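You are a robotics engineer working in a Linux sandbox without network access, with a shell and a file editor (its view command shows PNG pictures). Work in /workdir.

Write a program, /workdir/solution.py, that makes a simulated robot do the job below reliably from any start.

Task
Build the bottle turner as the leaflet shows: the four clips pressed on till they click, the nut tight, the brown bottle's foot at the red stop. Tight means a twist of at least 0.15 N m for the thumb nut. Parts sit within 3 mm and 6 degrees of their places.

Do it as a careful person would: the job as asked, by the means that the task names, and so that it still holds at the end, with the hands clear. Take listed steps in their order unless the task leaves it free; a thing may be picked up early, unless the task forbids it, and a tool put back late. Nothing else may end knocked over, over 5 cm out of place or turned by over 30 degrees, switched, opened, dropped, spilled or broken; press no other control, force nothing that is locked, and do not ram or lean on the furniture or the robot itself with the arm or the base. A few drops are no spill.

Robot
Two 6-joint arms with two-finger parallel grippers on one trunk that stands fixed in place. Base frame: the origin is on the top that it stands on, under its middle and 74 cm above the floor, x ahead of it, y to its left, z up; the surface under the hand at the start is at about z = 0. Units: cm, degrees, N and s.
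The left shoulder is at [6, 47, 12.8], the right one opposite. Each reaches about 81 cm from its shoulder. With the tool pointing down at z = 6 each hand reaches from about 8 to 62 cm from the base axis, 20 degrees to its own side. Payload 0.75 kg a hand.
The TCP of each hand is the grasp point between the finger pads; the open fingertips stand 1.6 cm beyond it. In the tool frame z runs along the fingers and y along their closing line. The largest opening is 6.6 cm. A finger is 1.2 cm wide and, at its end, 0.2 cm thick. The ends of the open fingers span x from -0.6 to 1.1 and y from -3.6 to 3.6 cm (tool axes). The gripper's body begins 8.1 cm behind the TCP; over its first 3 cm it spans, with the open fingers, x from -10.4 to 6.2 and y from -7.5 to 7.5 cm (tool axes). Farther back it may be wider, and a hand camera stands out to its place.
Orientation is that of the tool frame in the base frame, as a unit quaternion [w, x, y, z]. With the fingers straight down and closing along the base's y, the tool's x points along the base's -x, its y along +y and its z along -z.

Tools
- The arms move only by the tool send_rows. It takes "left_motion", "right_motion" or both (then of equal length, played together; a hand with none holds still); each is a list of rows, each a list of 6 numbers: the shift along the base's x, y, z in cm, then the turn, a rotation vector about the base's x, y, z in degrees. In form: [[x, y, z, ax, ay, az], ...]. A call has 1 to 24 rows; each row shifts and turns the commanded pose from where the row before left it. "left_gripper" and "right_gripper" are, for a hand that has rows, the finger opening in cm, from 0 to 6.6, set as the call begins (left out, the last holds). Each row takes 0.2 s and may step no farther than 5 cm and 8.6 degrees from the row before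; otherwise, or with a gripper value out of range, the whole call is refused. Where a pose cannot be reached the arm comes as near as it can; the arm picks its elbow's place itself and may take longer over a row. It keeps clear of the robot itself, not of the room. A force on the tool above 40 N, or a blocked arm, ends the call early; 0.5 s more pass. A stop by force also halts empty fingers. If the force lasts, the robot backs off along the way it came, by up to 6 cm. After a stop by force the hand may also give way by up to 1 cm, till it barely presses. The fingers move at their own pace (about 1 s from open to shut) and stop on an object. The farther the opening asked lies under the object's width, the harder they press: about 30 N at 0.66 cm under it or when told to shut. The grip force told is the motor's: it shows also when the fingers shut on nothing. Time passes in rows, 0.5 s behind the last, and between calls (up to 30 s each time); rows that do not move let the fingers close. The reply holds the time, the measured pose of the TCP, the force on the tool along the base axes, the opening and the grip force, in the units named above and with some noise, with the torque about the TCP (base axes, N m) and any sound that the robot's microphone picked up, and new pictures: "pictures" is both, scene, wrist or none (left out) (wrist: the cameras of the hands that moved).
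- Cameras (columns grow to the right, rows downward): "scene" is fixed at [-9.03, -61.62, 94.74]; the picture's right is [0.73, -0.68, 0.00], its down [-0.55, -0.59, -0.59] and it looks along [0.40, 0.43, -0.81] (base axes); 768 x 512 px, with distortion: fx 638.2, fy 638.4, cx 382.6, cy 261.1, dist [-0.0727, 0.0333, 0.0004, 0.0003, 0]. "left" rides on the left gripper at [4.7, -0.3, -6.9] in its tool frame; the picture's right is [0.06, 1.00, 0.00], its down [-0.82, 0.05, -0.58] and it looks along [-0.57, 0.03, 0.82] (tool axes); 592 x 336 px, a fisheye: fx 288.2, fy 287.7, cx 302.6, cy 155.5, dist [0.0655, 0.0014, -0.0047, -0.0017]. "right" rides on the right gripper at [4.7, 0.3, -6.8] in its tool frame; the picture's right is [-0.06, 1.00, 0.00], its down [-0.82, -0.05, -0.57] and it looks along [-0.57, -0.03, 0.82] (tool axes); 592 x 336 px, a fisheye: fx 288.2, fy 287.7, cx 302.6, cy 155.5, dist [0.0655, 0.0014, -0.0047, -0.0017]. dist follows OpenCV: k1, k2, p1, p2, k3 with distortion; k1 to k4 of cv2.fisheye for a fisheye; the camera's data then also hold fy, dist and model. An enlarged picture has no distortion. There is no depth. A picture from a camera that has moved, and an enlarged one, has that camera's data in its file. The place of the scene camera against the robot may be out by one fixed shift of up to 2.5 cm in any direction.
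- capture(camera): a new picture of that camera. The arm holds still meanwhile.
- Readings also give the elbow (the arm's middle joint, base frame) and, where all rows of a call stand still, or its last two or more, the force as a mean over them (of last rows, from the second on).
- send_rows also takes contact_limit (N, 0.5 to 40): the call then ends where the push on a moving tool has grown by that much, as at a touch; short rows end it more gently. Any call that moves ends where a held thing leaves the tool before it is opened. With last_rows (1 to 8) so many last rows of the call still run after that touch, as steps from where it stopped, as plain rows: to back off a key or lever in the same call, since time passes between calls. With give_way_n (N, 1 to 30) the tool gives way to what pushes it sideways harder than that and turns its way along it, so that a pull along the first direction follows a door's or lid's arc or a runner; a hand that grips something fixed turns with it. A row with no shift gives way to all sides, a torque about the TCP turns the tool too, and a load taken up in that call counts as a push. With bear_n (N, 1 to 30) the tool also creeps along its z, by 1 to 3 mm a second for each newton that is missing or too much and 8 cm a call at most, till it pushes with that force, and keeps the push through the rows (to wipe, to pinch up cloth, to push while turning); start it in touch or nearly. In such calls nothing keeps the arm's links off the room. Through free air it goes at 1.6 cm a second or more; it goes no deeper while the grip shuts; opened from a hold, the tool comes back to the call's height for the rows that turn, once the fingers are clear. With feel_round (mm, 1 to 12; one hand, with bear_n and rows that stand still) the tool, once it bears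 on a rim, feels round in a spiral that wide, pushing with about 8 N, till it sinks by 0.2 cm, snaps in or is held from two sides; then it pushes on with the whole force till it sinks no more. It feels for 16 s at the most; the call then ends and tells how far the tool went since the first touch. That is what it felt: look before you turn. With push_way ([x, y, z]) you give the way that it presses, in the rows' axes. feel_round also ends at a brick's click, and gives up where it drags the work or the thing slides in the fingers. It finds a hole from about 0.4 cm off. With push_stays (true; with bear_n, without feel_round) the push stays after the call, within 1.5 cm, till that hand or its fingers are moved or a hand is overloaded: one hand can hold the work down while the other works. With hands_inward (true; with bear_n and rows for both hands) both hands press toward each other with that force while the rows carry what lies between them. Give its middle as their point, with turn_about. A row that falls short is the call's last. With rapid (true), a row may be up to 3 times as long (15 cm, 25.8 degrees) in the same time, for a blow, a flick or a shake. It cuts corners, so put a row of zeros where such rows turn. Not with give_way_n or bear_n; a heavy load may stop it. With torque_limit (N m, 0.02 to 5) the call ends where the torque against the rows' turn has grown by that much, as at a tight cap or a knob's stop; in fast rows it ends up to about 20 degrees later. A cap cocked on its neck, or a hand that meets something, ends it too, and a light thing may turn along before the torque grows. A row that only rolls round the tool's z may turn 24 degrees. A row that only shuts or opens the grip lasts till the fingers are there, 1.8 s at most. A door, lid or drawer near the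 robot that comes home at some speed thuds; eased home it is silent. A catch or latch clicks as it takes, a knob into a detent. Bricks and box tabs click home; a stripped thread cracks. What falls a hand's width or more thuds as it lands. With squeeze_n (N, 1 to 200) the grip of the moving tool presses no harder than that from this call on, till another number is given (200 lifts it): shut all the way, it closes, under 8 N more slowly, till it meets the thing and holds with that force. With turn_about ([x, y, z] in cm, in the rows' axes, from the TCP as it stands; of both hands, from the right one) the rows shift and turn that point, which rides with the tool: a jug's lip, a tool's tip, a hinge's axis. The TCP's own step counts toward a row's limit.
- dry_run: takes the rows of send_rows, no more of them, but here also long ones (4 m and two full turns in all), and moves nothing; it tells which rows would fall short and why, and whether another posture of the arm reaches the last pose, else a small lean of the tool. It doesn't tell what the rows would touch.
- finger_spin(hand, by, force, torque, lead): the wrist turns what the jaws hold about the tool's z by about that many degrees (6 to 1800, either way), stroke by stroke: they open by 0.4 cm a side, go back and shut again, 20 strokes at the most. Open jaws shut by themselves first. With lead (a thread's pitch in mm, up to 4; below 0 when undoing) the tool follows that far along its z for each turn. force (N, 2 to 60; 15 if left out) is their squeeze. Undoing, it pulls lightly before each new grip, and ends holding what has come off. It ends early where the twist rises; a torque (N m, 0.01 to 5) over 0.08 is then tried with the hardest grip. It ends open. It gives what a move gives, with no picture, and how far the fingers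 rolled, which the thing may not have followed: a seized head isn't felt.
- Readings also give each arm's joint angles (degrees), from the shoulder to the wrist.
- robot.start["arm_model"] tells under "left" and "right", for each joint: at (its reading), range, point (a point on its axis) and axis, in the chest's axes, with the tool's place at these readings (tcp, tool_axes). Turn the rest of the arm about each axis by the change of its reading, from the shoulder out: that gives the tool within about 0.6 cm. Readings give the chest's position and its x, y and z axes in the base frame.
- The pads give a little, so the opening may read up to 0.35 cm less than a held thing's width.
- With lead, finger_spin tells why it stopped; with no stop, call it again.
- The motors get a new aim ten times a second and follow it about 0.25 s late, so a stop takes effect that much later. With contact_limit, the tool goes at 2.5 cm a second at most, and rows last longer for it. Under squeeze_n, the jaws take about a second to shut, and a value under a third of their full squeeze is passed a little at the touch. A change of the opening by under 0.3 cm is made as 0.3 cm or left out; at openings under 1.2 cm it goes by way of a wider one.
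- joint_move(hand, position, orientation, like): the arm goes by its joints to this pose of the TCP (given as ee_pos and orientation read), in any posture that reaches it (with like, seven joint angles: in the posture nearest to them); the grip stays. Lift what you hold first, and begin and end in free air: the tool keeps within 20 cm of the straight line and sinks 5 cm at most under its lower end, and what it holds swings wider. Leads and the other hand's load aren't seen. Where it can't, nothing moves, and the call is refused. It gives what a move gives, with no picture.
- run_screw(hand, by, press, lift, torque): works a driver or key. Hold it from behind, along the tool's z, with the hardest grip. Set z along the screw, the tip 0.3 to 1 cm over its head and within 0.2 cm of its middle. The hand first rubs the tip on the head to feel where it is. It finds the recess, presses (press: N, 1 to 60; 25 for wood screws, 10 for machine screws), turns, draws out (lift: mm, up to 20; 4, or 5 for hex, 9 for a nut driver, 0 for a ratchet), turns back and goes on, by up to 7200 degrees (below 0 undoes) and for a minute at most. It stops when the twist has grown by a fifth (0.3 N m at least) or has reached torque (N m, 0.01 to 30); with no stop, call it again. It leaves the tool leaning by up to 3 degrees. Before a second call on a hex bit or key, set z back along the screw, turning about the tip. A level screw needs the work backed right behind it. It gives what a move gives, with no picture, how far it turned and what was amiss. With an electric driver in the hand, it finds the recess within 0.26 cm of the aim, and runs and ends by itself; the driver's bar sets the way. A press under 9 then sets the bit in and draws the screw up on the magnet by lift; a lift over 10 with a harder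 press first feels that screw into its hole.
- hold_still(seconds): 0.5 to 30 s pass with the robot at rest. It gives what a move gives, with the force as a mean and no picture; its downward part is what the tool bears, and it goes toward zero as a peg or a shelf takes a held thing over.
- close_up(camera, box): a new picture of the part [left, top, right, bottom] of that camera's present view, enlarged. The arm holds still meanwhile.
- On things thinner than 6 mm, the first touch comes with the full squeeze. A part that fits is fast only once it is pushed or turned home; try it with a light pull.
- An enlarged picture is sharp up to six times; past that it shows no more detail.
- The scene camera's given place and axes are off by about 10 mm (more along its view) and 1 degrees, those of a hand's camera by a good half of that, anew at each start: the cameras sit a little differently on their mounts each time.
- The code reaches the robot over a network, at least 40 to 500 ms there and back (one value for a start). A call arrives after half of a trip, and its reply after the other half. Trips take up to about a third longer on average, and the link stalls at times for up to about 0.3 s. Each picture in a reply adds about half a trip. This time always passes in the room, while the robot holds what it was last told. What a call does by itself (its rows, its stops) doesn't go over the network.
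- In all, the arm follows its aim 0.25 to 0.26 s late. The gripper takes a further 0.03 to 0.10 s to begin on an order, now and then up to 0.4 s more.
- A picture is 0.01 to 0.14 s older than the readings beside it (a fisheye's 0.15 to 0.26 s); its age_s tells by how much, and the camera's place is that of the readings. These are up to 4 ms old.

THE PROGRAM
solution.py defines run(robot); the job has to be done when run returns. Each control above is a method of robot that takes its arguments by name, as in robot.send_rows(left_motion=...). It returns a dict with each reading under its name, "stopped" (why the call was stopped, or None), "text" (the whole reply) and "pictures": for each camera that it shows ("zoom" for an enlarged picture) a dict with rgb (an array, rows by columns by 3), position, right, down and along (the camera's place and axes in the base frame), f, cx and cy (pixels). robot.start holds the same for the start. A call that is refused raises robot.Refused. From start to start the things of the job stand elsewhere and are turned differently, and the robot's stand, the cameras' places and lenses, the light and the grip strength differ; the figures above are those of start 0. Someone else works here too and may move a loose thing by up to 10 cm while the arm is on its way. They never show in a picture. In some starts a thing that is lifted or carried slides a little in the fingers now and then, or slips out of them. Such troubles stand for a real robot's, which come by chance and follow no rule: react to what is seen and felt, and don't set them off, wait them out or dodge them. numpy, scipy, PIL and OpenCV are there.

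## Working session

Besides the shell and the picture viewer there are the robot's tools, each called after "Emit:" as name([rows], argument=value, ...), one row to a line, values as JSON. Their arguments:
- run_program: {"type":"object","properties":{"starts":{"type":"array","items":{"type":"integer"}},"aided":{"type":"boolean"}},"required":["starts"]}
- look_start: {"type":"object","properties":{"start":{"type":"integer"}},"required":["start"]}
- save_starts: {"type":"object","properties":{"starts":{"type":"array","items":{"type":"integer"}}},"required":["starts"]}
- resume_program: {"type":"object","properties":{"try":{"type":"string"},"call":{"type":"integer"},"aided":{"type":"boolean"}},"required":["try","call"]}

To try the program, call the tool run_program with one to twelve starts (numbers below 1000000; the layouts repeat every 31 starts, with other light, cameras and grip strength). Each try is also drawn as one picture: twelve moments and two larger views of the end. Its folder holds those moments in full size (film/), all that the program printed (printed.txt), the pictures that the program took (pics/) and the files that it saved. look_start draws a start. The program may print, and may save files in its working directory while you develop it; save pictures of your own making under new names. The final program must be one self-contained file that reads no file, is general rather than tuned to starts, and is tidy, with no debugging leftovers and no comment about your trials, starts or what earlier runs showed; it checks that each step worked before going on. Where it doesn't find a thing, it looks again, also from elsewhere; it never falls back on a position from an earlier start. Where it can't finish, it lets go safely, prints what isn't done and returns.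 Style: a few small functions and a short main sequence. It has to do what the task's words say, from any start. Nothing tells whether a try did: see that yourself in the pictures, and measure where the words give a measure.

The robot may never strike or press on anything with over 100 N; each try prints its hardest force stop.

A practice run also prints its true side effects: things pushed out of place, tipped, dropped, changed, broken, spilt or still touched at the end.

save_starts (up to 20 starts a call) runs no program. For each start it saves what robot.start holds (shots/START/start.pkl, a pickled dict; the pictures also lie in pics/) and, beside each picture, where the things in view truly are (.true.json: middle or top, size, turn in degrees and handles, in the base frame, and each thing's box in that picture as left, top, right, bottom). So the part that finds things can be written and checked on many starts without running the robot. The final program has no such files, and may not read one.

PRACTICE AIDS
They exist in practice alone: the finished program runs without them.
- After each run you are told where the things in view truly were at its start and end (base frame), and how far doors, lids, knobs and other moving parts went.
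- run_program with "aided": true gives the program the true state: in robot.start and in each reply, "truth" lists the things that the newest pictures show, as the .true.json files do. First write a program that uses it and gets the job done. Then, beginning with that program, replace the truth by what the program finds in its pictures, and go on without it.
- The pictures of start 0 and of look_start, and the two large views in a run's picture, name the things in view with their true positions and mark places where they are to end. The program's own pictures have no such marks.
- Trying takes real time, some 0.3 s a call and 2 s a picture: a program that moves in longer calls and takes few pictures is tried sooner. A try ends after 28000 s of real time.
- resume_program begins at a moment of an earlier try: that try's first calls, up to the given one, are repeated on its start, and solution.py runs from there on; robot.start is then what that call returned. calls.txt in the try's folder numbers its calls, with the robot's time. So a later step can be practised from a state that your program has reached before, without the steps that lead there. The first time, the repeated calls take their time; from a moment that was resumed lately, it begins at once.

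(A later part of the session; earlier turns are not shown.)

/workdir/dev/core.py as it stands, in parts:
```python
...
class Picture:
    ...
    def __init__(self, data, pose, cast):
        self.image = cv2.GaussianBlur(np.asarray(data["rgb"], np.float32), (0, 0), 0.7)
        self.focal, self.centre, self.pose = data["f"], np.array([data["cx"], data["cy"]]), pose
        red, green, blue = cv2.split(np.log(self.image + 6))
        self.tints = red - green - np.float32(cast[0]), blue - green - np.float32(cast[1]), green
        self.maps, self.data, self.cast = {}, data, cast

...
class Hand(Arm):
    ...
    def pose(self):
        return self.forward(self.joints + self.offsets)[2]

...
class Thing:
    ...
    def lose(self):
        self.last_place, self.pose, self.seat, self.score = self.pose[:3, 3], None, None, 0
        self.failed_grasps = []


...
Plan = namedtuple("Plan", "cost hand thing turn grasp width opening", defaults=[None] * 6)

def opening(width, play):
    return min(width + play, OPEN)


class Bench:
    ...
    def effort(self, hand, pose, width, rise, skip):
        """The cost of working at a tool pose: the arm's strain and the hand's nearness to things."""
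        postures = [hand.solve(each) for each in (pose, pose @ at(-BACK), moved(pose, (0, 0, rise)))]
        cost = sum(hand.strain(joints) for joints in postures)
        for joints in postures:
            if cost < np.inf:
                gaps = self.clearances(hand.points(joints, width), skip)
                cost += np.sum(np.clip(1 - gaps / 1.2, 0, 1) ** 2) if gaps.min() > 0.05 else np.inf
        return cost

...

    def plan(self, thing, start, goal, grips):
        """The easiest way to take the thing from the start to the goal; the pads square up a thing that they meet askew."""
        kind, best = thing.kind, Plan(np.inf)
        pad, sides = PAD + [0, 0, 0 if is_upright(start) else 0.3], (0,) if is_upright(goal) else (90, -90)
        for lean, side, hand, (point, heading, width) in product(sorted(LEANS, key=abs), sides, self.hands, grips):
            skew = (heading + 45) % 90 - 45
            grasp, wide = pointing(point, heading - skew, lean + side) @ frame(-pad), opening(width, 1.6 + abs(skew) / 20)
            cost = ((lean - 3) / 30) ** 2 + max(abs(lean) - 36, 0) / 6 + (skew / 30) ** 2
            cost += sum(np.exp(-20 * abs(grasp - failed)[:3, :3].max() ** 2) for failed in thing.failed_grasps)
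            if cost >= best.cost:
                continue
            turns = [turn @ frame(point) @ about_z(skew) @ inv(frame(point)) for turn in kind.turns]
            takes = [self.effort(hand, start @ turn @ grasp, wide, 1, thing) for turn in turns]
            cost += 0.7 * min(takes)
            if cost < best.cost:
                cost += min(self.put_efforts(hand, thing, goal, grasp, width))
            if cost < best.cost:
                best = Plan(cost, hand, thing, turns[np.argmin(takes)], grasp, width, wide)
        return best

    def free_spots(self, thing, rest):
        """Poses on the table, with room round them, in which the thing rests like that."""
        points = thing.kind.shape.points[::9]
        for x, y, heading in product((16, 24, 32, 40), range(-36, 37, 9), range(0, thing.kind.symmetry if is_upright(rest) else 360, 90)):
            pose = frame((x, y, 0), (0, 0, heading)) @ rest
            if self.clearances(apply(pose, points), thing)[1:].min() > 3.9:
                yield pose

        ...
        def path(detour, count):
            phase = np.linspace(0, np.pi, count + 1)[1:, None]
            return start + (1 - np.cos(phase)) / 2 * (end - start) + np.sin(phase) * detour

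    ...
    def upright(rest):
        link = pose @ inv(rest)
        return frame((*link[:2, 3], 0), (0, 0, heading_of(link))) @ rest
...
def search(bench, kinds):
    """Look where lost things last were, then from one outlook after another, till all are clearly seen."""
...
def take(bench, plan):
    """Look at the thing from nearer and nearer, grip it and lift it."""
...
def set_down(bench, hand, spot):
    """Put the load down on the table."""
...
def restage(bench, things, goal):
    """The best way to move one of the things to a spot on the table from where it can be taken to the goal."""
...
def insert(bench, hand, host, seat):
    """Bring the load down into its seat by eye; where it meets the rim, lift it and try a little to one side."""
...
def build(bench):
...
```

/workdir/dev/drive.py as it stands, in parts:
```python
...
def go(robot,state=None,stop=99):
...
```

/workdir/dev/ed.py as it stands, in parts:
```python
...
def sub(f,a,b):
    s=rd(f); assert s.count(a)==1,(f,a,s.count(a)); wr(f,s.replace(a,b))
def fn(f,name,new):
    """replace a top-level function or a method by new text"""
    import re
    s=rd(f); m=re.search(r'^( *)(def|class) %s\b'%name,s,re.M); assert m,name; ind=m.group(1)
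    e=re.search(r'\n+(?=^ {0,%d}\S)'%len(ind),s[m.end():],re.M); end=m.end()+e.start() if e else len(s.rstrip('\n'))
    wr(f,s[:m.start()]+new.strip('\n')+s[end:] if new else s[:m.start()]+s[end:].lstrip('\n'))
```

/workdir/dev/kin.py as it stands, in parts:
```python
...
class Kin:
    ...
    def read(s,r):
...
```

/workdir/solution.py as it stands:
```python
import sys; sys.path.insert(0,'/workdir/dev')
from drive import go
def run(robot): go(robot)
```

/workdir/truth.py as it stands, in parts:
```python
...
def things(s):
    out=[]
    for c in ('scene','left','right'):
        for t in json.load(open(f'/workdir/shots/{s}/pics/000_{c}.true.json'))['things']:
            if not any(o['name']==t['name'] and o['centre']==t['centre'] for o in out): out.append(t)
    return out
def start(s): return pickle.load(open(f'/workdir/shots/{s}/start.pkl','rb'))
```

```bash
cd /workdir; cat src/h_survey.py src/j_main.py
```

```text
# ---------------------------------------------------------------- the survey


FAINT, CLEAR = 0.42, 0.58  # scores of a fit that may be, and of one that surely is, the thing looked for
# x, y, z, heading and lean of the left hand where it looks for things; the right hand's are their mirror image
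OUTLOOKS = [(24, 28, 28, -20, -20), (37, 33, 26, 0, 15), (28, 22, 26, 25, -15), (30, 44, 26, -50, -10), (24, 10, 26, -30, -15),
            (40, 20, 24, 10, 10), (38, 50, 24, 0, 10)]
BASE_OUTLOOKS = [(26, 8, 26, -10, 5), (22, 2, 22, 20, 20), (33, 14, 22, -65, 15), (24, 0, 30, 0, 0), (28, -8, 28, -20, 15),
                 (26, 18, 30, -40, 0)]


def levelled(pose, kind):
    """The pose that a thing of this kind has when it rests there."""
    def upright(rest):
        link = pose @ inv(rest)
        return frame((*link[:2, 3], 0), (0, 0, heading_of(link))) @ rest
    return min(map(upright, kind.rests), key=lambda each: np.linalg.norm(gap(each, pose) * [1, 1, 1, 0.05, 0.05, 0.05]))


def sight(picture, thing, covers, shift, turn, blur=0.4):
    """Fit a thing near where it is thought to be; blur is the doubt in the camera's pose."""
    cov = (spread(thing.pose, frame(thing.pose[:3, 3]), (shift, shift, 0.05), (0.2, 0.2, turn))
           + spread(thing.pose, picture.pose, 0.4 * blur, blur))
    return fit(picture, thing.kind.shape, thing.pose, cov, covers)


def outlook(hand, x, y, z, heading, lean):
    return pointing((x, hand.sign * y, z), hand.sign * heading, lean)


def calibrate(bench, views):
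    """Fit the offsets of all joints, and the base's place, to views of the base."""
    def misses(x):
        base, found = frame((x[0], x[1], 0), (0, 0, x[2])), [x[3:] / np.tile([1, 0.6, 0.5, 2.5, 1, 1.7], 2)]
        for hand, joints, tool in views:
            offsets = x[3:9] if hand.sign > 0 else x[9:]
            found.append(gap(hand.forward(joints + offsets)[2], base @ tool) / np.repeat([0.12, 0.25], 3))
        return np.concatenate(found)

    start = np.r_[gap(np.eye(4), bench.base.pose)[[0, 1, 5]], np.zeros(12)]
    result = least_squares(misses, start, loss="soft_l1", f_scale=2)
    x = result.x
    print("calib", x.round(2), np.abs(result.fun[12:]).reshape(-1, 6).max(1).round(1))
    bench.base.pose = frame((x[0], x[1], 0), (0, 0, x[2]))
    bench.hands[0].offsets, bench.hands[1].offsets = x[3:9], x[9:]


def park(bench, hand):
    bench.swing(hand, outlook(hand, 32, 39, 25, -15, 0))


def make_way(bench, hand):
    """Park the other hand, unless it already stands high on its own side."""
    for other in bench.hands:
        if other is not hand and (other.sign * other.pose[1, 3] < 27 or other.pose[2, 3] < 22):
            park(bench, other)


def base_sightings(bench, hand, blur):
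    """Look for the base from one outlook after another; gives each picture that shows it, and its pose there."""
    for view in BASE_OUTLOOKS:
        shift = (0, 0, 0) if bench.base.pose is None else bench.base.pose[:3, 3] - [33, 0, 0]
        bench.swing(hand, moved(outlook(hand, *view), shift))
        picture = hand.look()
        found = max(candidates(picture, BASE, picture.fingers, blur, 3, bench.fitted()),
                    key=lambda each: each.share * (each.seen > 300), default=None)
        print("base?", hand.side, found and (round(found.share, 2), round(found.seen), gap(np.eye(4), found.pose)))
        if found and found.share > 0.7 and found.seen > 300:
            yield picture, found.pose


def survey_base(bench):
    """Find the base and the leaflet behind it, and calibrate both arms on the base."""
    views, leaflets = [], []
    for hand in bench.hands:
        bench.swing(hand, outlook(hand, *OUTLOOKS[0]))
    for hand in bench.hands:
        hand.look()
        for picture, base in islice(base_sightings(bench, hand, 2.5), 3):
            views.append((hand, hand.joints, inv(base) @ hand.pose))
            guess = frame((51.5, base[1, 3], 0))
            leaflet = fit(picture, LEAFLET.shape, guess, spread(guess, guess, (2.5, 4, 0.5), (1, 2, 5)), picture.fingers)
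            leaflets.append((leaflet.score * leaflet.whole, inv(base) @ leaflet.pose))
            if bench.base.pose is None:
                bench.base.pose, bench.easel.pose = levelled(base, BASE), guess
        park(bench, hand)
    if len({view[0] for view in views}) < 2:
        raise Setback("the base isn't found")
    calibrate(bench, views)
    bench.easel.pose = levelled(bench.base.pose @ max(leaflets, key=lambda each: each[0])[1], EASEL)
    print("leaflet", [round(each[0], 2) for each in leaflets], gap(np.eye(4), bench.easel.pose))


def scan(bench, picture, kind):
    """Enter the loose things of this kind that the picture shows."""
    things = bench.loose(kind)
    covers = picture.fingers + [each for each in bench.shapes(*things) if not kind.support or each[0] is not kind.support.shape]
    for found in candidates(picture, kind, covers, 0.5, len(things) + 2, fallen=any(thing.last_place is not None for thing in things)):
        score, points = found.score * min(1, 0.35 + found.whole), apply(found.pose, kind.shape.points[::7])
        twins = [thing for thing in things if thing.pose is not None and kind.shape.distance(apply(inv(thing.pose), points)).min() < 0]
        thing = min(twins or things, key=lambda each: each.score)
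        if score > max(thing.score, FAINT):
            thing.pose, thing.score = levelled(found.pose, kind), score
            if kind.support and np.allclose(thing.pose[2], kind.rests[0][2]):
                thing.home = thing.pose


def table_edge(picture, start):
    """How far to the left of this y the picture shows the grey table top, and so no wall."""
    for y in np.arange(start, 80, 0.5):
        line = np.linspace([20, y, 0], [60, y, 0], 40)
        line = line[picture.shows(line, picture.fingers)]
        if len(line) < 6 or np.median(sample(picture.likeness("grey"), picture.project(line))) < 0.5:
            return y
    return 80


def overlook(hand, point, distance):
    """A tool pose from which the hand's camera sees the table round this point."""
    heading = np.degrees(np.arctan2(*(point - hand.shoulder)[1::-1]))
    poses = {lean: pointing((*point[:2], 0), heading, lean) @ at(-distance) for lean in range(-20, 61, 10)}
    return poses[min(poses, key=lambda lean: hand.strain(hand.solve(poses[lean])) + ((lean + 10) / 40) ** 2)]


def search(bench, kinds):
    """Look where lost things last were, then from one outlook after another, till all are clearly seen."""
    views = []
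    for thing in bench.loose(*kinds):
        if thing.pose is None and thing.last_place is not None:
            hand = min(bench.hands, key=lambda each: np.linalg.norm(each.shoulder - thing.last_place))
            views += [(hand, overlook(hand, thing.last_place, distance)) for distance in (20, 28)]
    views += [(hand, outlook(hand, *view)) for view in OUTLOOKS for hand in bench.hands]
    for k, (hand, pose) in enumerate(views):
        if bench.risk(hand, hand.solve(pose)) >= 20:
            continue
        make_way(bench, hand)
        bench.swing(hand, pose, width=OPEN)
        picture = hand.look()
        bench.left_wall = max(bench.left_wall, table_edge(picture, bench.left_wall - 2) - 1.5)
        for kind in kinds:
            if any(thing.score < 0.75 for thing in bench.loose(kind)):
                scan(bench, picture, kind)
        print("scan", k, hand.side, bench.left_wall, [round(thing.score * 100) for thing in bench.loose(*kinds)])
        if all(thing.score > CLEAR for thing in bench.loose(*kinds)):
            return


def find_base(bench):
    """Look for the base anew, with a hand that is free, and note if it has moved."""
    hand = min(bench.hands, key=lambda each: 100 * bool(each.load) + abs(each.pose[1, 3]))
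    make_way(bench, hand)
    for _, base in islice(base_sightings(bench, hand, 0.5), 1):
        if np.linalg.norm(gap(bench.base.pose, base) * [1, 1, 0, 0, 0, 0.25]) > 0.6:
            bench.shift_base(levelled(base, BASE))
    park(bench, hand)


# ---------------------------------------------------------------- the job


class GiveUp(Exception):
    """A step failed time after time."""


def persist(bench, step, *arguments):
    """Do a step; after a setback lift the hands clear and try again."""
    for attempt in range(8):
        try:
            for hand in bench.hands:
                if attempt and hand.pose[2, 3] < 20:
                    hand.glide(moved(hand.pose, (0, 0, 5)), free=False)
            return step(bench, *arguments)
        except (Setback, bench.hands[0].robot.Refused) as setback:
            print(f"Setback: {setback}.")
            reason = str(setback)
    raise GiveUp(reason)


def build(bench):
    base = bench.base
    blocks = [persist(bench, mount, BLOCK, base, frame((x, y, 1.2))) for x, y in BLOCK_HOLES]
    persist(bench, mount, PEG, base, frame((-11, -2, 1.2)))
    for y in (0.6, -4.6):
        persist(bench, mount, ROLLER, base, frame((-5, y, 5.4)))
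    for block in reversed(blocks):
        clip = persist(bench, mount, CLIP, block, at(4.2))
        persist(bench, press, clip)
    persist(bench, mount, PAN, base, frame((10, -2, 1.2)))
    post = persist(bench, mount, POST, base, frame((7.8, 5.5, 1.2)))
    persist(bench, mount, BOTTLE, base, frame((-0.2, -2, 8.8)))
    arm = persist(bench, mount, ARM, post, at(12.2))
    persist(bench, tighten, arm)
    persist(bench, mount, HOPPER, arm, frame((0, -7.5, -2)), square_up)


def withdraw(bench):
    """Put down what is held, and park both hands."""
    for hand in bench.hands:
        try:
            if hand.load:
                put_aside(bench, hand)
            park(bench, hand)
        except Setback as setback:
            print(f"While withdrawing, {setback}.")


def run(robot):
    bench = Bench(robot)
    try:
        persist(bench, survey_base)
        persist(bench, search, list(STOCK))
        build(bench)
    except GiveUp as reason:
        print(f"Not done: {reason}. Still to fit:", ", ".join(thing.kind.name for thing in bench.loose(*STOCK)))
    withdraw(bench)
```

```bash
cd /workdir; cat src/i_work.py
```

```text
# ---------------------------------------------------------------- taking a part


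def take(bench, plan):
    """Look at the thing from nearer and nearer, grip it and lift it."""
    hand, thing, grasp = plan.hand, plan.thing, plan.turn @ plan.grasp
    print("== take", thing.kind.name, hand.side, "cost %.1f lean %d" % (plan.cost, np.degrees(np.arcsin(-plan.grasp[2, 0]))), plan.width, plan.opening, thing.pose[:3, 3], hand.reply.get("clock"), hand.robot.n)
    thing.failed_grasps.append(plan.grasp)
    make_way(bench, hand)
    bench.swing(hand, thing.pose @ grasp @ at(-BACK), width=plan.opening)
    for backs, doubt in (((2.8,), 0.35), ((1.2, 0), 0.12)):
        picture = hand.look(thing.pose)
        found = sight(picture, thing, bench.covers(picture, thing), doubt, 15 * doubt)
        print("see %.2f %.2f %d" % (found.share, found.score, found.seen), gap(thing.pose, found.pose))
        if found.score < FAINT:
            thing.lose()
            raise Setback(f"the {thing.kind.name} isn't where it was")
        thing.pose = found.pose
        for back in backs:
            hand.settle(thing.pose @ grasp @ at(-back), 0.25 if back else 0.12)
    hold = inv(hand.pose) @ thing.pose @ plan.turn
    hand.grip(0)
    print("grip", hand.width, gap(inv(plan.grasp), hold))
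    if abs(hand.width + 0.1 - plan.width) > 0.35:
        hand.grip(plan.opening)
        raise Setback(f"the fingers missed the {thing.kind.name}")
    hand.load, hand.hold, hand.held_width = thing, hold, hand.width
    thing.failed_grasps.pop()
    hand.glide(moved(hand.pose, (0, 0, 4)))


def let_go(hand):
    """Take the load off the arm, open the fingers a little and draw them back."""
    hand.load = None
    hand.follow([hand.joints] * 3, free=False, width=opening(hand.held_width + 0.1, 0.8))
    hand.glide(hand.pose @ at(-BACK), free=False)


def turned_goal(bench, hand, goal):
    """The goal, turned as suits the way the load is held, and the effort there."""
    efforts = bench.put_efforts(hand, hand.load, goal, inv(hand.hold), hand.held_width)
    return goal @ hand.load.kind.turns[np.argmin(efforts)], min(efforts)


def set_down(bench, hand, spot):
    """Put the load down on the table."""
    thing, goal = hand.load, turned_goal(bench, hand, spot)[0]
    print("== set down", thing.kind.name, goal[:3, 3])
    bench.swing(hand, moved(goal, (0, 0, 4)) @ inv(hand.hold))
    hand.look(goal)
    hand.settle(moved(goal, (0, 0, 0.8)) @ inv(hand.hold), 0.3)
    sink(hand, goal, 4)
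    let_go(hand)
    thing.pose, thing.failed_grasps = goal, []


def put_aside(bench, hand):
    """Put the load back on its support, or on a free spot of the table."""
    spots = bench.free_spots(hand.load, hand.load.kind.rests[0]) if hand.load.home is None else [hand.load.home]
    set_down(bench, hand, min(spots, key=lambda spot: turned_goal(bench, hand, spot)[1]))


def restage(bench, things, goal):
    """The best way to move one of the things to a spot on the table from where it can be taken to the goal."""
    options = []
    for thing in things:
        kind, middle = thing.kind, (thing.pose + goal)[:3, 3] / 2
        for rest in kind.rests[1 if kind.support else 0:None if thing.last_place is not None else 1]:
            for spot in sorted(bench.free_spots(thing, rest), key=lambda each: np.linalg.norm(each[:3, 3] - middle))[:8]:
                first = bench.plan(thing, thing.pose, spot, kind.grips + kind.spare_grips)
                options.append((first.cost + bench.plan(thing, spot, goal, kind.grips).cost, first, spot))
    return min(options, key=lambda option: option[0], default=(np.inf, None, None))


def fetch(bench, kind, goal):
    """Take up a loose thing of this kind in a grip that suits the goal; gives the hand."""
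    for _ in range(3):
        if any(thing.pose is None for thing in bench.loose(kind)):
            search(bench, [kind])
        things = [thing for thing in bench.loose(kind) if thing.pose is not None]
        things = ([thing for thing in things if np.linalg.norm(gap(thing.pose, goal)[:3]) < 3]
                  or [thing for thing in things if thing.score > CLEAR] or things)
        plan = min((bench.plan(thing, thing.pose, goal, kind.grips) for thing in things), key=lambda each: each.cost, default=Plan(np.inf))
        cost, first, spot = restage(bench, things, goal) if plan.cost > 3.5 else (np.inf, None, None)
        if plan.cost == cost == np.inf:
            for thing in things:
                thing.lose()
            break
        if plan.cost < cost + 1:
            take(bench, plan)
            return plan.hand
        take(bench, first)
        set_down(bench, first.hand, spot)
    raise Setback(f"no {kind.name} is found within reach")


# ---------------------------------------------------------------- fitting a part


# Shifts ahead, to the left and up, as the hand faces: to look past its load, and to try again for a hole.
LOOKOUTS = [(0, 0, 0), (0, 4.5, 0), (0, -4.5, 0), (-9, 6, 2), (-9, -6, 2), (-16, 12, 2), (-16, -12, 2), (5, 9, 4), (5, -9, 4)]
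ASIDES = 0.12 * np.array([(0, 0, 0), (0, 0, 0), (1, 0, 0), (-1, 0, 0), (0, 1, 0), (0, -1, 0), (2, 0, 0), (-2, 0, 0)])
TWIST = 0.22  # N m at which a stroke on the nut ends
PITCH = 0.1


def over(goal, kind, up):
    return moved(goal, goal[:3, 0] * kind.slant * max(up, 0) + [0, 0, up])


def height(hand, goal):
    """How far the load is above its goal."""
    return (hand.pose @ hand.hold)[2, 3] - goal[2, 3]


def beside(pose, tool, shift):
    return moved(pose, apply(about_z(heading_of(tool @ about_y(180))), shift))


def sink(hand, goal, force):
    """Lower the load to the goal in small steps; where it is held up, bear on it with at most that force."""
    kind, push = hand.load.kind, 0
    while push <= force and height(hand, goal) > kind.floor:
        before = height(hand, goal)
        up = max(before - (0.7 if 1 < before < kind.depth - 0.6 else 0.35), kind.floor - 0.15)
        hand.follow([hand.solve(over(goal, kind, up) @ inv(hand.hold))], free=False, push=push)
        print("  sink", push, gap(np.eye(4), inv(goal) @ hand.pose @ hand.hold), hand.reply[hand.side + "_ft_force"], hand.reply["stopped"] or "", hand.heard)
        push = 0 if height(hand, goal) < before - 0.15 else push + 4


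def locate(bench, hand, host, seat, otherwise=None, picture=None):
    """Look where a seat on its host appears; gives otherwise if too much is hidden to tell."""
    picture = picture or hand.look(host.pose @ seat)
    base = found = sight(picture, bench.base, bench.covers(picture, bench.base, hand.load), 0.3, 1.5)
    print("base %.2f %.2f %.2f %.2f" % (found.share, found.score, found.whole, found.doubt(host.stance @ seat)), gap(bench.base.pose, found.pose))
    if base.whole > 0.06 and base.score < CLEAR:
        hand.glide(moved(hand.pose, (0, 0, 5)), free=False)
        find_base(bench)
        raise Setback("the base isn't where it was")
    if base.doubt(np.eye(4)) < 0.2:
        bench.shift_base(levelled(base.pose, BASE))
    if host is not bench.base:
        guess = base.pose @ host.seat
        link = carry(guess, base.pose)
        found = fit(picture, host.kind.shape, guess, link @ base.cov @ link.T + spread(guess, guess, *host.kind.play),
                    bench.covers(picture, host, hand.load))
        print("host %.2f %.2f %d %.2f" % (found.share, found.score, found.seen, found.doubt(seat)), gap(np.eye(4), inv(guess) @ found.pose))
    if found.doubt(seat) < 0.12 and found.score > FAINT:
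        anchor = inv(base.pose) @ found.pose @ at(host.kind.anchor)
        host.stance = frame(anchor[:3, 3], (0, 0, heading_of(anchor))) @ at(-host.kind.anchor)
    elif otherwise is None or base.doubt(host.stance @ seat) > 0.18:
        return otherwise
    return base.pose @ host.stance @ seat


def approach(bench, hand, host, seat):
    """Bring the load over its seat, and give the seat's pose; if the load hides it from everywhere, the other hand looks."""
    kind = hand.load.kind
    for shift in LOOKOUTS:
        pose = over(host.pose @ seat, kind, kind.depth + 4) @ inv(hand.hold)
        pose = beside(pose, pose, shift)
        if bench.risk(hand, hand.solve(pose)) < 20 and (hand.solve(pose)[2] > 33 or not any(shift)):
            bench.swing(hand, pose)
            goal = locate(bench, hand, host, seat)
            check_reach(hand, over(host.pose @ seat, kind, kind.depth + 2) @ inv(hand.hold))
            if goal is not None:
                break
    else:
        find_base(bench)
        goal = host.pose @ seat
    if any(shift):
        bench.swing(hand, over(goal, kind, kind.depth + 3) @ inv(hand.hold))
    return goal


def seated(kind, miss, tilt=5):
    """Whether a thing that is off its seat by this pose sits well."""
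    miss = gap(np.eye(4), miss)
    return (abs(miss[:2]).max() < kind.leeway and -0.6 < miss[2] < (0.5 if kind is NUT else 0.3)
            and np.linalg.norm(miss[3:5 if kind.symmetry < 90 else 6]) < tilt)


def check_reach(hand, pose):
    if hand.strain(hand.solve(pose)) == np.inf:
        raise Setback(f"the {hand.load.kind.name} can't be brought to its place as it is held")


def insert(bench, hand, host, seat):
    """Bring the load down into its seat by eye; where it meets the rim, lift it and try a little to one side."""
    kind = hand.load.kind
    goal, effort = turned_goal(bench, hand, host.pose @ seat)
    print("== insert", kind.name, "effort %.1f" % effort, hand.robot.n)
    if effort == np.inf:
        put_aside(bench, hand)
        raise Setback(f"the {kind.name} needs another grip")
    seat = inv(host.pose) @ goal @ about_z(STROKE * (kind is NUT))
    goal = approach(bench, hand, host, seat)
    for aside in ASIDES:
        for up in (1.9, 1.1, 0.45):
            if up < 1.9:
                goal = locate(bench, hand, host, seat, goal)
            hover = over(beside(goal, hand.pose, aside), kind, kind.depth + up) @ inv(hand.hold)
            check_reach(hand, hover)
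            hand.glide(hover)
            print("  hover", gap(np.eye(4), inv(goal) @ hand.pose @ hand.hold))
        hand.settle(hover, 0.13, hand.hold[:3, 3], 0.3)
        for step in kind.entry:
            hand.glide(beside(goal, hand.pose, aside) @ step @ inv(hand.hold), free=False)
            print("  entry", gap(np.eye(4), inv(goal) @ hand.pose @ hand.hold), hand.reply[hand.side + "_ft_force"])
        sink(hand, beside(goal, hand.pose, aside), min(kind.push, 8))
        if 0.2 < height(hand, goal) < kind.depth - 0.4:
            sink(hand, goal, kind.push)
        goal = locate(bench, hand, host, seat, goal)
        print("in", gap(np.eye(4), inv(goal) @ hand.load.pose))
        if seated(kind, inv(goal) @ hand.load.pose) or "snap" in hand.heard:
            return goal
        hand.glide(moved(hand.pose, (0, 0, kind.depth + 2.8 - height(hand, goal))), free=False)
    put_aside(bench, hand)
    raise Setback(f"the {kind.name} didn't go in")


def inspect(bench, hand, thing, host, seat):
    """Check by eye, from two places if need be, that the thing sits in its seat; if not, it counts as loose again."""
    for again in (False, True):
        if again:
            bench.swing(hand, overlook(hand, thing.pose[:3, 3], thing.pose[2, 3] + thing.kind.shape.high[2] + 8))
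        picture = hand.look(thing.pose)
        goal = locate(bench, hand, host, seat, host.pose @ seat, picture)
        found, askew = (fit(picture, thing.kind.shape, goal, spread(goal, goal, *doubts), bench.covers(picture, thing))
                        for doubts in [((0.2, 0.15, 0.2), (4, 1, 2)), ((0.6, 0.6, 0.3), 12)])
        print("final %.2f %.2f %d" % (found.share, found.score, found.seen), gap(np.eye(4), inv(goal) @ found.pose), "%.2f" % askew.score, gap(np.eye(4), inv(goal) @ askew.pose) if askew.score > found.score + 0.03 else "")
        if askew.score > found.score + 0.08:
            found = askew
        if found.score > FAINT and seated(thing.kind, inv(goal) @ found.pose, 9):
            return
    thing.lose()
    if found.score > FAINT:
        thing.pose = found.pose
    raise Setback(f"the {thing.kind.name} didn't stay in its place")


def mount(bench, kind, host, seat, finish=None):
    """Fit a thing of this kind into the seat on its host."""
    hand = next((hand for hand in bench.hands if hand.load), None) or fetch(bench, kind, host.pose @ seat)
    thing, hand.heard = hand.load, ""
    goal = insert(bench, hand, host, seat)
    if finish:
        finish(hand, goal, host)
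    thing.seat = thing.stance = inv(bench.base.pose) @ host.pose @ seat
    thing.pose = bench.base.pose @ thing.seat
    let_go(hand)
    thing.snapped = "snap" in hand.heard
    inspect(bench, hand, thing, host, seat)
    return thing


def bear_down(hand):
    """Press straight down, harder and harder, till something snaps."""
    start = aim = hand.pose
    for force in (8, 16, 22, 27, 32, 37, 42):
        hand.follow([hand.solve(aim)], free=False, push=force)
        drift = apply(hand.pose, PAD) - apply(start, PAD)
        print("  press", force, drift, gap(start, hand.pose)[3:], hand.reply[hand.side + "_ft_force"], hand.reply["stopped"] or "", hand.heard)
        if "snap" in hand.heard or hand.reply["stopped"] or np.linalg.norm(drift) > 0.6:
            break
        aim = moved(aim, -drift * [0.6, 0.6, 0])
    hand.follow([hand.solve(start)] * 2, free=False)


def press(bench, clip):
    """Set the fingertips on the clip and press it till it snaps."""
    if clip.snapped:
        return
    plan = bench.plan(clip, clip.pose, clip.pose, [((0, 0, 1.9), 0, 1.2)])
    hand, grasp = plan.hand, plan.turn @ plan.grasp
    tip = np.array([0.28 - 0.5 * np.sign(round(grasp[2, 0], 3)), 0, 1.55])
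    grasp = moved(grasp, [0, 0, 1.4] - apply(grasp, tip))
    print("== press", hand.side, "cost %.1f lean %d" % (plan.cost, np.degrees(np.arcsin(-plan.grasp[2, 0]))), hand.robot.n)
    make_way(bench, hand)
    bench.swing(hand, clip.pose @ at(4) @ grasp, width=2.8)
    goal = locate(bench, hand, clip, np.eye(4), clip.pose)
    hand.glide(goal @ at(2) @ grasp, width=1.6)
    goal = locate(bench, hand, clip, np.eye(4), goal)
    for up in (1, 0.4):
        hand.glide(goal @ at(up) @ grasp)
    hand.heard = ""
    hand.glide(goal @ at(-0.1) @ grasp, free=False)
    print("  touch", gap(np.eye(4), inv(goal) @ hand.pose @ inv(grasp)))
    bear_down(hand)
    hand.glide(moved(hand.pose, (0, 0, 5)), free=False)
    clip.snapped = "snap" in hand.heard
    if not clip.snapped:
        raise Setback("a clip didn't click")


def stroke(hand, axis, hold, end, **options):
    """Turn the hand about the z of this frame till what it holds has that heading; gives how far it went."""
    start = heading_of(inv(axis) @ hand.pose @ hold)
    headings = np.r_[np.linspace(start, end, int(abs(end - start) / 7.5) + 2)[1:], end]
    hand.follow([hand.solve(axis @ about_z(heading) @ inv(hold)) for heading in headings], free=False, **options)
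    print("  stroke", gap(np.eye(4), inv(axis) @ hand.pose @ hold), "%.2f" % np.dot(hand.reply[hand.side + "_moment"], hand.pose[:3, 2]), hand.width, (hand.reply["stopped"] or "")[:70], hand.heard)
    return start - heading_of(inv(axis) @ hand.pose @ hold)


def engage(hand, goal, arm):
    """Give the nut its first turn, pressing lightly."""
    stroke(hand, goal @ at(-0.3, (0, 0, -STROKE)), hand.hold, -STROKE, torque_limit=TWIST)


def square_up(hand, goal, arm):
    """With the hopper in its hole, swing the arm within its play till it stands square to the base."""
    hole = frame((0, -7.5, 0))
    aside = (inv(arm.stance @ hole) @ arm.seat @ hole)[0, 3]
    print("  square up", aside)
    hand.glide(moved(goal, aside * arm.pose[:3, 0]) @ inv(hand.hold), free=False)


def tighten(bench, arm):
    """Set the nut on its stud, and turn it stroke by stroke till it is down and resists firmly twice running."""
    if bench.loose(NUT):
        mount(bench, NUT, arm, at(1.15), engage)
    nut = next(thing for thing in bench.fitted() if thing.kind is NUT)
    plan = bench.plan(nut, nut.pose, nut.pose, NUT.grips)
    hand, hold, twists, firm = plan.hand, inv(plan.grasp), [], 0
    seat = NUT.turns[np.argmin(bench.put_efforts(hand, nut, nut.pose, plan.grasp, plan.width))]
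    print("== tighten cost %.1f lean %d" % (plan.cost, np.degrees(np.arcsin(-plan.grasp[2, 0]))), hand.robot.n)
    make_way(bench, hand)
    bench.swing(hand, nut.pose @ seat @ about_z(STROKE) @ plan.grasp @ at(-3), width=3.6)
    for _ in range(28):
        stud = locate(bench, hand, arm, np.eye(4), arm.pose)
        axis = stud @ about_z(-heading_of(inv(bench.base.pose) @ stud)) @ at(nut.seat[2, 3] - arm.seat[2, 3]) @ seat
        hand.settle(axis @ about_z(STROKE) @ plan.grasp, 0.12)
        hand.grip(0)
        if abs(hand.width + 0.1 - plan.width) > 0.5:
            hand.grip(3.6)
            break
        sunk = stroke(hand, axis, hold, -STROKE, torque_limit=TWIST) / 360 * PITCH
        nut.seat[2, 3] = max(nut.seat[2, 3] - sunk, arm.seat[2, 3] + 0.6)
        twists.append(-np.dot(hand.reply[hand.side + "_moment"], hand.pose[:3, 2]))
        stopped = "torque" in (hand.reply["stopped"] or "")
        firm = firm + 1 if stopped or twists[-1] > np.median(twists[:9]) + 0.17 else 0
        hand.grip(3.6)
        if stopped:
            hand.pin_command()
        if firm > 1 and nut.seat[2, 3] < arm.seat[2, 3] + 0.68:
            return hand.glide(hand.pose @ at(-BACK), free=False)
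        stroke(hand, axis @ at(0.7), hold, STROKE)
    hand.glide(hand.pose @ at(-BACK), free=False)
    inspect(bench, hand, nut, arm, inv(arm.seat) @ nut.seat)
    raise Setback("the thumb nut isn't tight")
```

```bash
cd /workdir; cat dev/drive.py dev/aid.py dev/p6.py dev/rec.py; cat build.py; cat dev/s.sh
```

```text
from aid import *
import traceback,time
NOM={'stop peg':[(-11,-2,5.4)],'bearing block':[(x,y,3.7) for x,y in BLOCK_HOLES],'roller':[(-5,.6,5.4),(-5,-4.6,5.4)],'bearing clip':[(x,y,6.05) for x,y in BLOCK_HOLES],
 'hopper post':[(7.8,5.5,7.9)],'catch pan':[(10,-2,2.7)],'small brown bottle':[(-.05,-2,8.65)],'hopper arm':[(7.8,1.65,13.4)],'sand hopper':[(7.8,-2,14.6)]}
def judge(T):
    b=[t for t in T if t['name']=='turner base'][0]; B=frame([*b['centre'][:2],0],[0,0,b['yaw']]); out=[]
    for t in T:
        if t['name'] in NOM:
            c=apply(inv(B),t['centre']); d=min((c-n for n in NOM[t['name']]),key=np.linalg.norm); yaw=(t['yaw']-b['yaw']+45)%90-45
            out.append('%s %s%s t%s%s'%(t['name'].split()[-1][:4],','.join('%.0f'%(x*10) for x in d),'' if t['name'] in('stop peg','sand hopper') else ' y%.0f'%yaw,t.get('tilt'),' !!' if np.linalg.norm(d)>.3 else ''))
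    print('JUDGE(mm)',len(out),'; '.join(out))
def go(robot,state=None,stop=99):
    robot=setup(robot); done=[]; count=[0]; orig=core.persist; t0=time.time()
    if state:
        bench,done=restore(robot,'/workdir/runs/'+state); robot.n=int(state.split('_')[-1][:-4])
        for h in bench.hands: h.note(robot.start if 'right_ee_pos' in robot.start else robot.hold_still(seconds=.5))
        core.Bench=lambda robot: bench
    def persist(bench,step,*args):
        k=count[0]; count[0]+=1
        if k<len(done): return None if done[k] is None else bench.things[done[k]]
        if k>=stop: raise core.GiveUp('dev stop')
        save(bench,robot,'%d %s'%(k,step.__name__),list(done))
        r=orig(bench,step,*args); done.append(bench.things.index(r) if isinstance(r,Thing) else None); return r
    core.persist=persist; fits=open('fits.pkl','wb'); fit0=core.fit; names={id(k.shape):n for n,k in ALL.items()}
    def fit(picture,shape,*a):
        r=fit0(picture,shape,*a)
        if id(shape) in names: pickle.dump((robot.n,names[id(shape)],picture.pose,r.pose,r.score,picture.cast),fits); fits.flush()
        return r
    core.fit=fit
    try: core.run(robot)
    except Exception: traceback.print_exc(file=sys.stdout)
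    T=robot.capture(camera='scene').get('truth')
    if T: judge(T)
    print('real %.0f s'%(time.time()-t0))
import sys; sys.path[:0]=['/workdir/dev','/workdir']
from rec import Rec
import core
from core import *
np.set_printoptions(precision=2,suppress=True,linewidth=220)
KINDS={'stop peg':PEG,'bearing block':BLOCK,'roller':ROLLER,'bearing clip':CLIP,'hopper post':POST,'catch pan':PAN,'small brown bottle':BOTTLE,'hopper arm':ARM,'sand hopper':HOPPER}
def tw(T): return gap(np.eye(4),T)
def setup(robot):
    sys.stdout=open('out.txt','w',buffering=1)
    return Rec(robot)
def from_truth(bench,T):
    b=[t for t in T if t['name']=='turner base'][0]; B=frame([*b['centre'][:2],0],[0,0,b['yaw']]); C=bench.base.pose@inv(B); print('world shift',tw(C))
    for t in T:
        if t['name'] in KINDS: k=KINDS[t['name']]; bench.add(k,C@frame([*t['centre'][:2],0],[0,0,t['yaw']])@k.rests[0])
def of(bench,kind): return [t for t in bench.things if t.kind is kind]
def compare(bench,T):
    b=[t for t in T if t['name']=='turner base'][0]; B=frame([*b['centre'][:2],0],[0,0,b['yaw']]); C=bench.base.pose@inv(B); print('world shift',tw(C))
    for t in T:
        if t['name'] in KINDS:
            k=KINDS[t['name']]; G=C@frame([*t['centre'][:2],0],[0,0,t['yaw']])@k.rests[0]
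            ds=[gap(G,th.pose) for th in of(bench,k) if th.pose is not None]; print('  ',t['name'],min(ds,key=lambda d:np.linalg.norm(d[:2]))[[0,1,5]] if ds else None)

import pickle,os,glob
ALL={k.name:k for k in vars(core).values() if isinstance(k,Kind)}; ALL.update({k.name+'/s':k.support for k in list(ALL.values()) if k.support})
NAME={id(k):n for n,k in ALL.items()}
def save(bench,robot,tag,extra=None):
    H=[{k:v for k,v in vars(h).items() if k not in('robot','reply','load')} for h in bench.hands]
    for d,h in zip(H,bench.hands): d['load']=bench.things.index(h.load) if h.load else None
    T=[(NAME[id(t.kind)],{k:v for k,v in vars(t).items() if k!='kind'}) for t in bench.things]
    H[0]['wall']=bench.left_wall; pickle.dump((H,T,bench.things.index(bench.base),extra),open('state_%d.pkl'%robot.n,'wb')); print('== SAVED',robot.n,tag,bench.hands[0].reply['clock'],bench.hands[1].reply['clock'])
def restore(robot,path):
    H,T,b,extra=pickle.load(open(path,'rb')); bench=Bench.__new__(Bench); bench.hands=[]; bench.things=[]
    for n,d in T:
        t=Thing(ALL[n],None); vars(t).update(d); bench.things.append(t)
        if "stance" not in d and t.seat is not None: t.stance=t.seat
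    for d in H: h=Hand.__new__(Hand); vars(h).update(d); h.robot=robot; h.load=None if d['load'] is None else bench.things[d['load']]; h.reply={'clock':0,'stopped':None}; bench.hands.append(h)
    bench.base=bench.things[b]; bench.easel=bench.things[b+1]; bench.left_wall=H[0].get('wall',56.5 if 'start5/' in path else 66.5); return bench,extra
def truth_rel(h,name):
    T=h.robot.capture(camera='scene')['truth']; b=[t for t in T if t['name']=='turner base']
    for t in T:
        if t['name']==name and b:
            B=frame([*b[0]['centre'][:2],0],[0,0,b[0]['yaw']]); c=apply(inv(B),t['centre'])
            if abs(c[0])<17 and abs(c[1])<9: print('   TRUE',name,c,t['yaw']-b[0]['yaw'],t['tilt'],t['foot_top_z'])
"""planner on tumbled things"""
from aid import *
import time
SE={BLOCK:(2,frame((3.4,.6,1.2))),PEG:(6,frame((-11,-2,1.2))),ROLLER:(7,frame((-5,.6,5.4))),CLIP:(9,frame((-13.4,-4.6,5.4))),POST:(18,frame((7.8,5.5,1.2))),BOTTLE:(19,frame((-.2,-2,8.8))),NUT:(21,frame((7.8,5.5,14.55))),HOPPER:(22,frame((7.8,-2,11.4)))}
rng=np.random.default_rng(0)
for kind,(k,seat) in SE.items():
  if len(sys.argv)>1 and not any(a in kind.name for a in sys.argv[1:]): continue
  for rest in kind.rests[1:]:
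    out=[];t0=time.time()
    for run in ('038_start62','038_start70','038_start72','038_start74','038_start82','038_start86'):
        sv=[l.split() for l in open('../runs/%s/out.txt'%run) if 'SAVED' in l]; n=[s[2] for s in sv if int(s[3])==k][0]
        bench,_=restore(None,'../runs/%s/state_%s.pkl'%(run,n)); th=bench.loose(kind)[rng.integers(len(bench.loose(kind)))]; p0=th.pose[:3,3].copy(); th.lose()
        for _ in range(300):
            pose=frame([*(p0[:2]+rng.normal(size=2)*(2+_/30)),0],(0,0,rng.uniform(0,360)))@rest
            if bench.clearances(apply(pose,kind.shape.points[::5]),th)[1:].min()>.5: break
        th.pose=pose; goal=bench.base.pose@seat; p=bench.plan(th,pose,goal,kind.grips); c,first,spot=restage(bench,[th],goal) if p.cost>3.5 else (np.inf,None,None)
        out.append('%.0f/%.0f%s'%(p.cost,c,'' if c==np.inf else 'u' if is_upright(spot) else 'l'))
    print(kind.name,tw(rest)[2:],' '.join(out),'%.0f s each'%((time.time()-t0)/6),flush=True)
import pickle, time, numpy as np
class Rec:
    """Records every call and reply into log.pkl."""
    def __init__(s, robot):
        s.r=robot; s.start=robot.start; s.Refused=robot.Refused; s.n=0; s.f=open('log.pkl','wb'); s.dump('start',{},robot.start,0)
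    def dump(s,name,kw,rep,dt):
        import cv2
        rep=dict(rep); pics={}
        for c,p in (rep.get('pictures') or {}).items():
            q=dict(p); q['rgb']=cv2.imencode('.png',np.ascontiguousarray(p['rgb']),[cv2.IMWRITE_PNG_COMPRESSION,1])[1]; pics[c]=q
        rep['pictures']=pics
        pickle.dump((s.n,name,kw,rep,dt),s.f); s.f.flush()
    def __getattr__(s,name):
        def call(**kw):
            t=time.time(); rep=getattr(s.r,name)(**kw); s.n+=1; s.dump(name,kw,rep,time.time()-t); return rep
        return call
def load(d, decode=True):
    import cv2
    out=[]
    with open(d+'/log.pkl','rb') as f:
        while True:
            try: e=pickle.load(f)
            except Exception: break
            if decode:
                for p in e[3]['pictures'].values(): p['rgb']=cv2.imdecode(p['rgb'],1)
            out.append(e)
    return out
import glob,sys
src=''.join(open(f).read() for f in sorted(glob.glob('/workdir/src/[a-z]_*.py')))
open('/workdir/dev/core.py','w').write(src)
#!/bin/bash
# s.sh RUN [pattern] : short form of a run's log
grep -E "${2:-^==|^in |^final|Setback|LOST|JUDGE|Not done|Trace|Error|real}" /workdir/runs/$1/out.txt | grep -v SAVED | sed -E 's/ +/ /g; s/\[ /[/g; s/\b0\././g' | cut -c1-${3:-400}
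```

```bash
cd /workdir; cp -r src tmp/src_ctx9; cat dev/ed.py; cat > dev/e23.py <<'EOF'
from ed import *
sub('g_bench','''        """The cost of working at a tool pose: the arm's strain and the hand's nearness to things."""
''','''        """The cost of working at a tool pose: the arm's strain and the hand's nearness to things."""
        if pose[2, 2] > -0.3:
            return np.inf
''')
sub('g_bench','''    def plan(self, thing, start, goal, grips):
        """The easiest way to take the thing from the start to the goal; the pads square up a thing that they meet askew."""
        kind, best = thing.kind, Plan(np.inf)
''','''    def plan(self, thing, start, goal, grips, bound=np.inf):
        """The easiest way, if any costs less than the bound, to take the thing from the start to the goal."""
        kind, best = thing.kind, Plan(bound)
''')
sub('g_bench','''            skew = (heading + 45) % 90 - 45
''','''            skew = (heading + 45) % 90 - 45  # the pads square up a thing that they meet askew
''')
fn('i_work','restage','''def restage(bench, things, goal, bound):
    """The best way to move one of the things to a spot on the table from where it is easier to take to the goal."""
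    best = None
    for thing in things:
        kind, middle = thing.kind, (thing.pose + goal)[:3, 3] / 2
        for rest in kind.rests[bool(kind.support):1 if is_ready(thing) else None]:
            for spot in sorted(bench.free_spots(thing, rest), key=lambda each: np.linalg.norm(each[:3, 3] - middle))[:8]:
                onward = bench.plan(thing, spot, goal, kind.grips, bound).cost
                first = bench.plan(thing, thing.pose, spot, kind.grips + kind.spare_grips, bound - onward) if onward < bound else None
                if first and first.hand:
                    best, bound = (first, spot), first.cost + onward
    return best
''')
sub('i_work','''        cost, first, spot = restage(bench, things, goal) if plan.cost > 3.5 else (np.inf, None, None)
        if plan.cost == cost == np.inf:
            for thing in things:
                thing.lose()
            break
        if plan.cost < cost + 1:
            take(bench, plan)
            return plan.hand
        take(bench, first)
        set_down(bench, first.hand, spot)
''','''        detour = restage(bench, things, goal, plan.cost - 1) if plan.cost > 3.5 else None
        if detour:
            first, spot = detour
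            take(bench, first)
            set_down(bench, first.hand, spot)
        elif plan.hand:
            take(bench, plan)
            return plan.hand
        else:
            for thing in things:
                thing.lose()
            break
''')
sub('g_bench','''def opening(width, play):''','''def is_ready(thing):
    """Whether the thing lies as it was laid out, and not as after a fall."""
    return np.allclose(thing.pose[2], thing.kind.rests[0][2], atol=0.3)


def opening(width, play):''')
sub('h_survey','np.allclose(thing.pose[2], kind.rests[0][2])','is_ready(thing)')
EOF
cd dev; python3 e23.py; cd ..; python3 build.py
sed -i 's/c,first,spot=restage(bench,\[th\],goal) if p.cost>3.5 else (np.inf,None,None)/d=restage(bench,[th],goal,p.cost-1) if p.cost>3.5 else None; first,spot=d or (None,None); c=first.cost+bench.plan(th,spot,goal,kind.grips).cost if d else np.inf/' dev/p6.py; cd dev; (timeout 550 python3 p6.py clip nut > ../tmp/p6a.txt 2>&1 &) ; timeout 550 python3 p6.py post bottle hopper block; cat ../tmp/p6a.txt
```

```text
def rd(f): return open('/workdir/src/'+f).read()
def wr(f,s): open('/workdir/src/'+f,'w').write(s)
def sub(f,a,b):
    s=rd(f); assert s.count(a)==1,(f,a,s.count(a)); wr(f,s.replace(a,b))
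def fn(f,name,new):
    """replace a top-level function or a method by new text"""
    import re
    s=rd(f); m=re.search(r'^( *)(def|class) %s\b'%name,s,re.M); assert m,name; ind=m.group(1)
    e=re.search(r'\n+(?=^ {0,%d}\S)'%len(ind),s[m.end():],re.M); end=m.end()+e.start() if e else len(s.rstrip('\n'))
    wr(f,s[:m.start()]+new.strip('\n')+s[end:] if new else s[:m.start()]+s[end:].lstrip('\n'))
Traceback (most recent call last):
  File "/workdir/dev/p6.py", line 16, in <module>
    th.pose=pose; goal=bench.base.pose@seat; p=bench.plan(th,pose,goal,kind.grips); d=restage(bench,[th],goal,p.cost-1) if p.cost>3.5 else None; first,spot=d or (None,None); c=first.cost+bench.plan(th,spot,goal,kind.grips).cost if d else np.inf
                                                                                      ~~~~~~~^^^^^^^^^^^^^^^^^^^^^^^^^^
TypeError: restage() takes 3 positional arguments but 4 were givenTraceback (most recent call last):
  File "/workdir/dev/e23.py", line 2, in <module>
    sub('g_bench','''        """The cost of working at a tool pose: the arm's strain and the hand's nearness to things."""
    ~~~^^^^^^^^^^^^^^^^^^^^^^^^^^^^^^^^^^^^^^^^^^^^^^^^^^^^^^^^^^^^^^^^^^^^^^^^^^^^^^^^^^^^^^^^^^^^^^^^^^^^^^^^^^^^^^^^^^^
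    ''','''        """The cost of working at a tool pose: the arm's strain and the hand's nearness to things."""
    ^^^^^^^^^^^^^^^^^^^^^^^^^^^^^^^^^^^^^^^^^^^^^^^^^^^^^^^^^^^^^^^^^^^^^^^^^^^^^^^^^^^^^^^^^^^^^^^^^^^^^^^^^^^^
            if pose[2, 2] > -0.3:
            ^^^^^^^^^^^^^^^^^^^^^
                return np.inf
                ^^^^^^^^^^^^^
    ''')
    ^^^^
  File "/workdir/dev/ed.py", line 4, in sub
    s=rd(f); assert s.count(a)==1,(f,a,s.count(a)); wr(f,s.replace(a,b))
  File "/workdir/dev/ed.py", line 1, in rd
    def rd(f): return open('/workdir/src/'+f).read()
                      ~~~~^^^^^^^^^^^^^^^^^^^
FileNotFoundError: [Errno 2] No such file or directory: '/workdir/src/g_bench'
Traceback (most recent call last):
  File "/workdir/dev/p6.py", line 16, in <module>
    th.pose=pose; goal=bench.base.pose@seat; p=bench.plan(th,pose,goal,kind.grips); d=restage(bench,[th],goal,p.cost-1) if p.cost>3.5 else None; first,spot=d or (None,None); c=first.cost+bench.plan(th,spot,goal,kind.grips).cost if d else np.inf
                                                                                      ~~~~~~~^^^^^^^^^^^^^^^^^^^^^^^^^^
TypeError: restage() takes 3 positional arguments but 4 were given
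```

```bash
cd /workdir/dev; cat > ed.py <<'EOF'
def _p(f): return '/workdir/src/'+f+('' if f.endswith('.py') else '.py')
def rd(f): return open(_p(f)).read()
def wr(f,s): open(_p(f),'w').write(s)
def sub(f,a,b):
    s=rd(f); assert s.count(a)==1,(f,a[:60],s.count(a)); wr(f,s.replace(a,b))
def fn(f,name,new):
    """replace a top-level function or a method by new text"""
    import re
    s=rd(f); m=re.search(r'^( *)(def|class) %s\b'%name,s,re.M); assert m,name; ind=m.group(1)
    e=re.search(r'\n+(?=^ {0,%d}\S)'%len(ind),s[m.end():],re.M); end=m.end()+e.start() if e else len(s.rstrip('\n'))
    wr(f,s[:m.start()]+new.strip('\n')+s[end:] if new else s[:m.start()]+s[end:].lstrip('\n'))
EOF
python3 e23.py; cd ..; python3 build.py; cd dev; (timeout 550 python3 p6.py clip nut > ../tmp/p6a.txt 2>&1 &) ; timeout 550 python3 p6.py post bottle hopper block; sleep 5; cat ../tmp/p6a.txt
```

```text
bearing block [ 0.7  0.  90.   0. ] inf/5l inf/5l inf/inf inf/3l 5/inf inf/7l 4 s each
bearing block [ 1.1 90.   0.   0. ] 3/inf 9/3l inf/3l inf/2l 9/3l 3/inf 3 s each
hopper post [ 1.1  0.  90.   0. ] 8/3l inf/3l inf/3l 6/3l 3/inf 2/inf 1 s each
hopper post [ 0.9 90.   0.   0. ] 4/3l 10/4l 7/3l 9/3l 3/inf 3/inf 2 s each
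bottle [2.9 0.  0.  0. ] 0/inf 0/inf 1/inf 2/inf 1/inf 0/inf 0 s each
hopper [ 0.85  0.   72.    0.  ] 1/inf 1/inf 1/inf 2/inf inf/1l 1/inf 1 s each
clip [ 0.7  0.  90.   0. ] 5/inf inf/5l inf/4l inf/5l 4/inf 6/inf 6 s each
```

```bash
cd /workdir; cat > final.py <<'EOF'
"""src -> solution.py without the debug prints"""
import glob,re
src=''.join(open(f).read() for f in sorted(glob.glob('/workdir/src/[a-z]_*.py')))
src=re.sub(r'^ *print\("(?!Not done).*\n','',src,flags=re.M)
src=src.replace('self.maps, self.data, self.cast = {}, data, cast','self.maps = {}')
open('/workdir/solution.py','w').write(src)
compile(src,'solution.py','exec')
EOF
cat > devsol.sh <<'EOF'
#!/bin/bash
# devsol.sh [args of go] : solution.py := dev wrapper
cd /workdir; python3 build.py
printf "import sys; sys.path.insert(0,'/workdir/dev')\nfrom drive import go\ndef run(robot): go(robot%s)\n" "${1:+,$1}" > solution.py
EOF
chmod +x devsol.sh; python3 final.py; grep -n "print" solution.py; wc solution.py; python3 -m pyflakes solution.py 2>&1 | head; sleep 120; cat tmp/p6a.txt
```

```text
1419:            print(f"Setback: {setback}.")
1449:            print(f"While withdrawing, {setback}.")
1459:        print(f"Not done: {reason}. Still to fit:", ", ".join(thing.kind.name for thing in bench.loose(*STOCK)))
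 1460  9172 72981 solution.py
python3.13: No module named pyflakes
clip [ 0.7  0.  90.   0. ] 5/inf inf/5l inf/4l inf/5l 4/inf 6/inf 6 s each
clip [  1.4   0.  180.    0. ] inf/inf inf/inf inf/inf inf/inf inf/inf inf/inf 13 s each
clip [ 1.45 90.    0.    0.  ] inf/5u inf/5u inf/inf inf/inf inf/5u inf/inf 12 s each
```

```bash
cd /workdir/dev; cat > e24.py <<'EOF'
from ed import *
sub('i_work','''                onward = bench.plan(thing, spot, goal, kind.grips, bound).cost
''','''                onward = min(bench.plan(thing, spot, goal, kind.grips, bound).cost, 30 - 10 * rest[2, 2])
''')
sub('i_work','''    """The best way to move one of the things to a spot on the table from where it is easier to take to the goal."""
''','''    """The best way to move one of the things to a spot from where it is easier to take to the goal, or at least more upright."""
''')
sub('i_work','''    for _ in range(3):
        if any(thing.pose is None''','''    for _ in range(4):
        if any(thing.pose is None''')
EOF
python3 e24.py; cd ..; python3 build.py; python3 final.py; cat tmp/p6a.txt; pkill -f p6.py
```

```text
clip [ 0.7  0.  90.   0. ] 5/inf inf/5l inf/4l inf/5l 4/inf 6/inf 6 s each
clip [  1.4   0.  180.    0. ] inf/inf inf/inf inf/inf inf/inf inf/inf inf/inf 13 s each
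clip [ 1.45 90.    0.    0.  ] inf/5u inf/5u inf/inf inf/inf inf/5u inf/inf 12 s each
```

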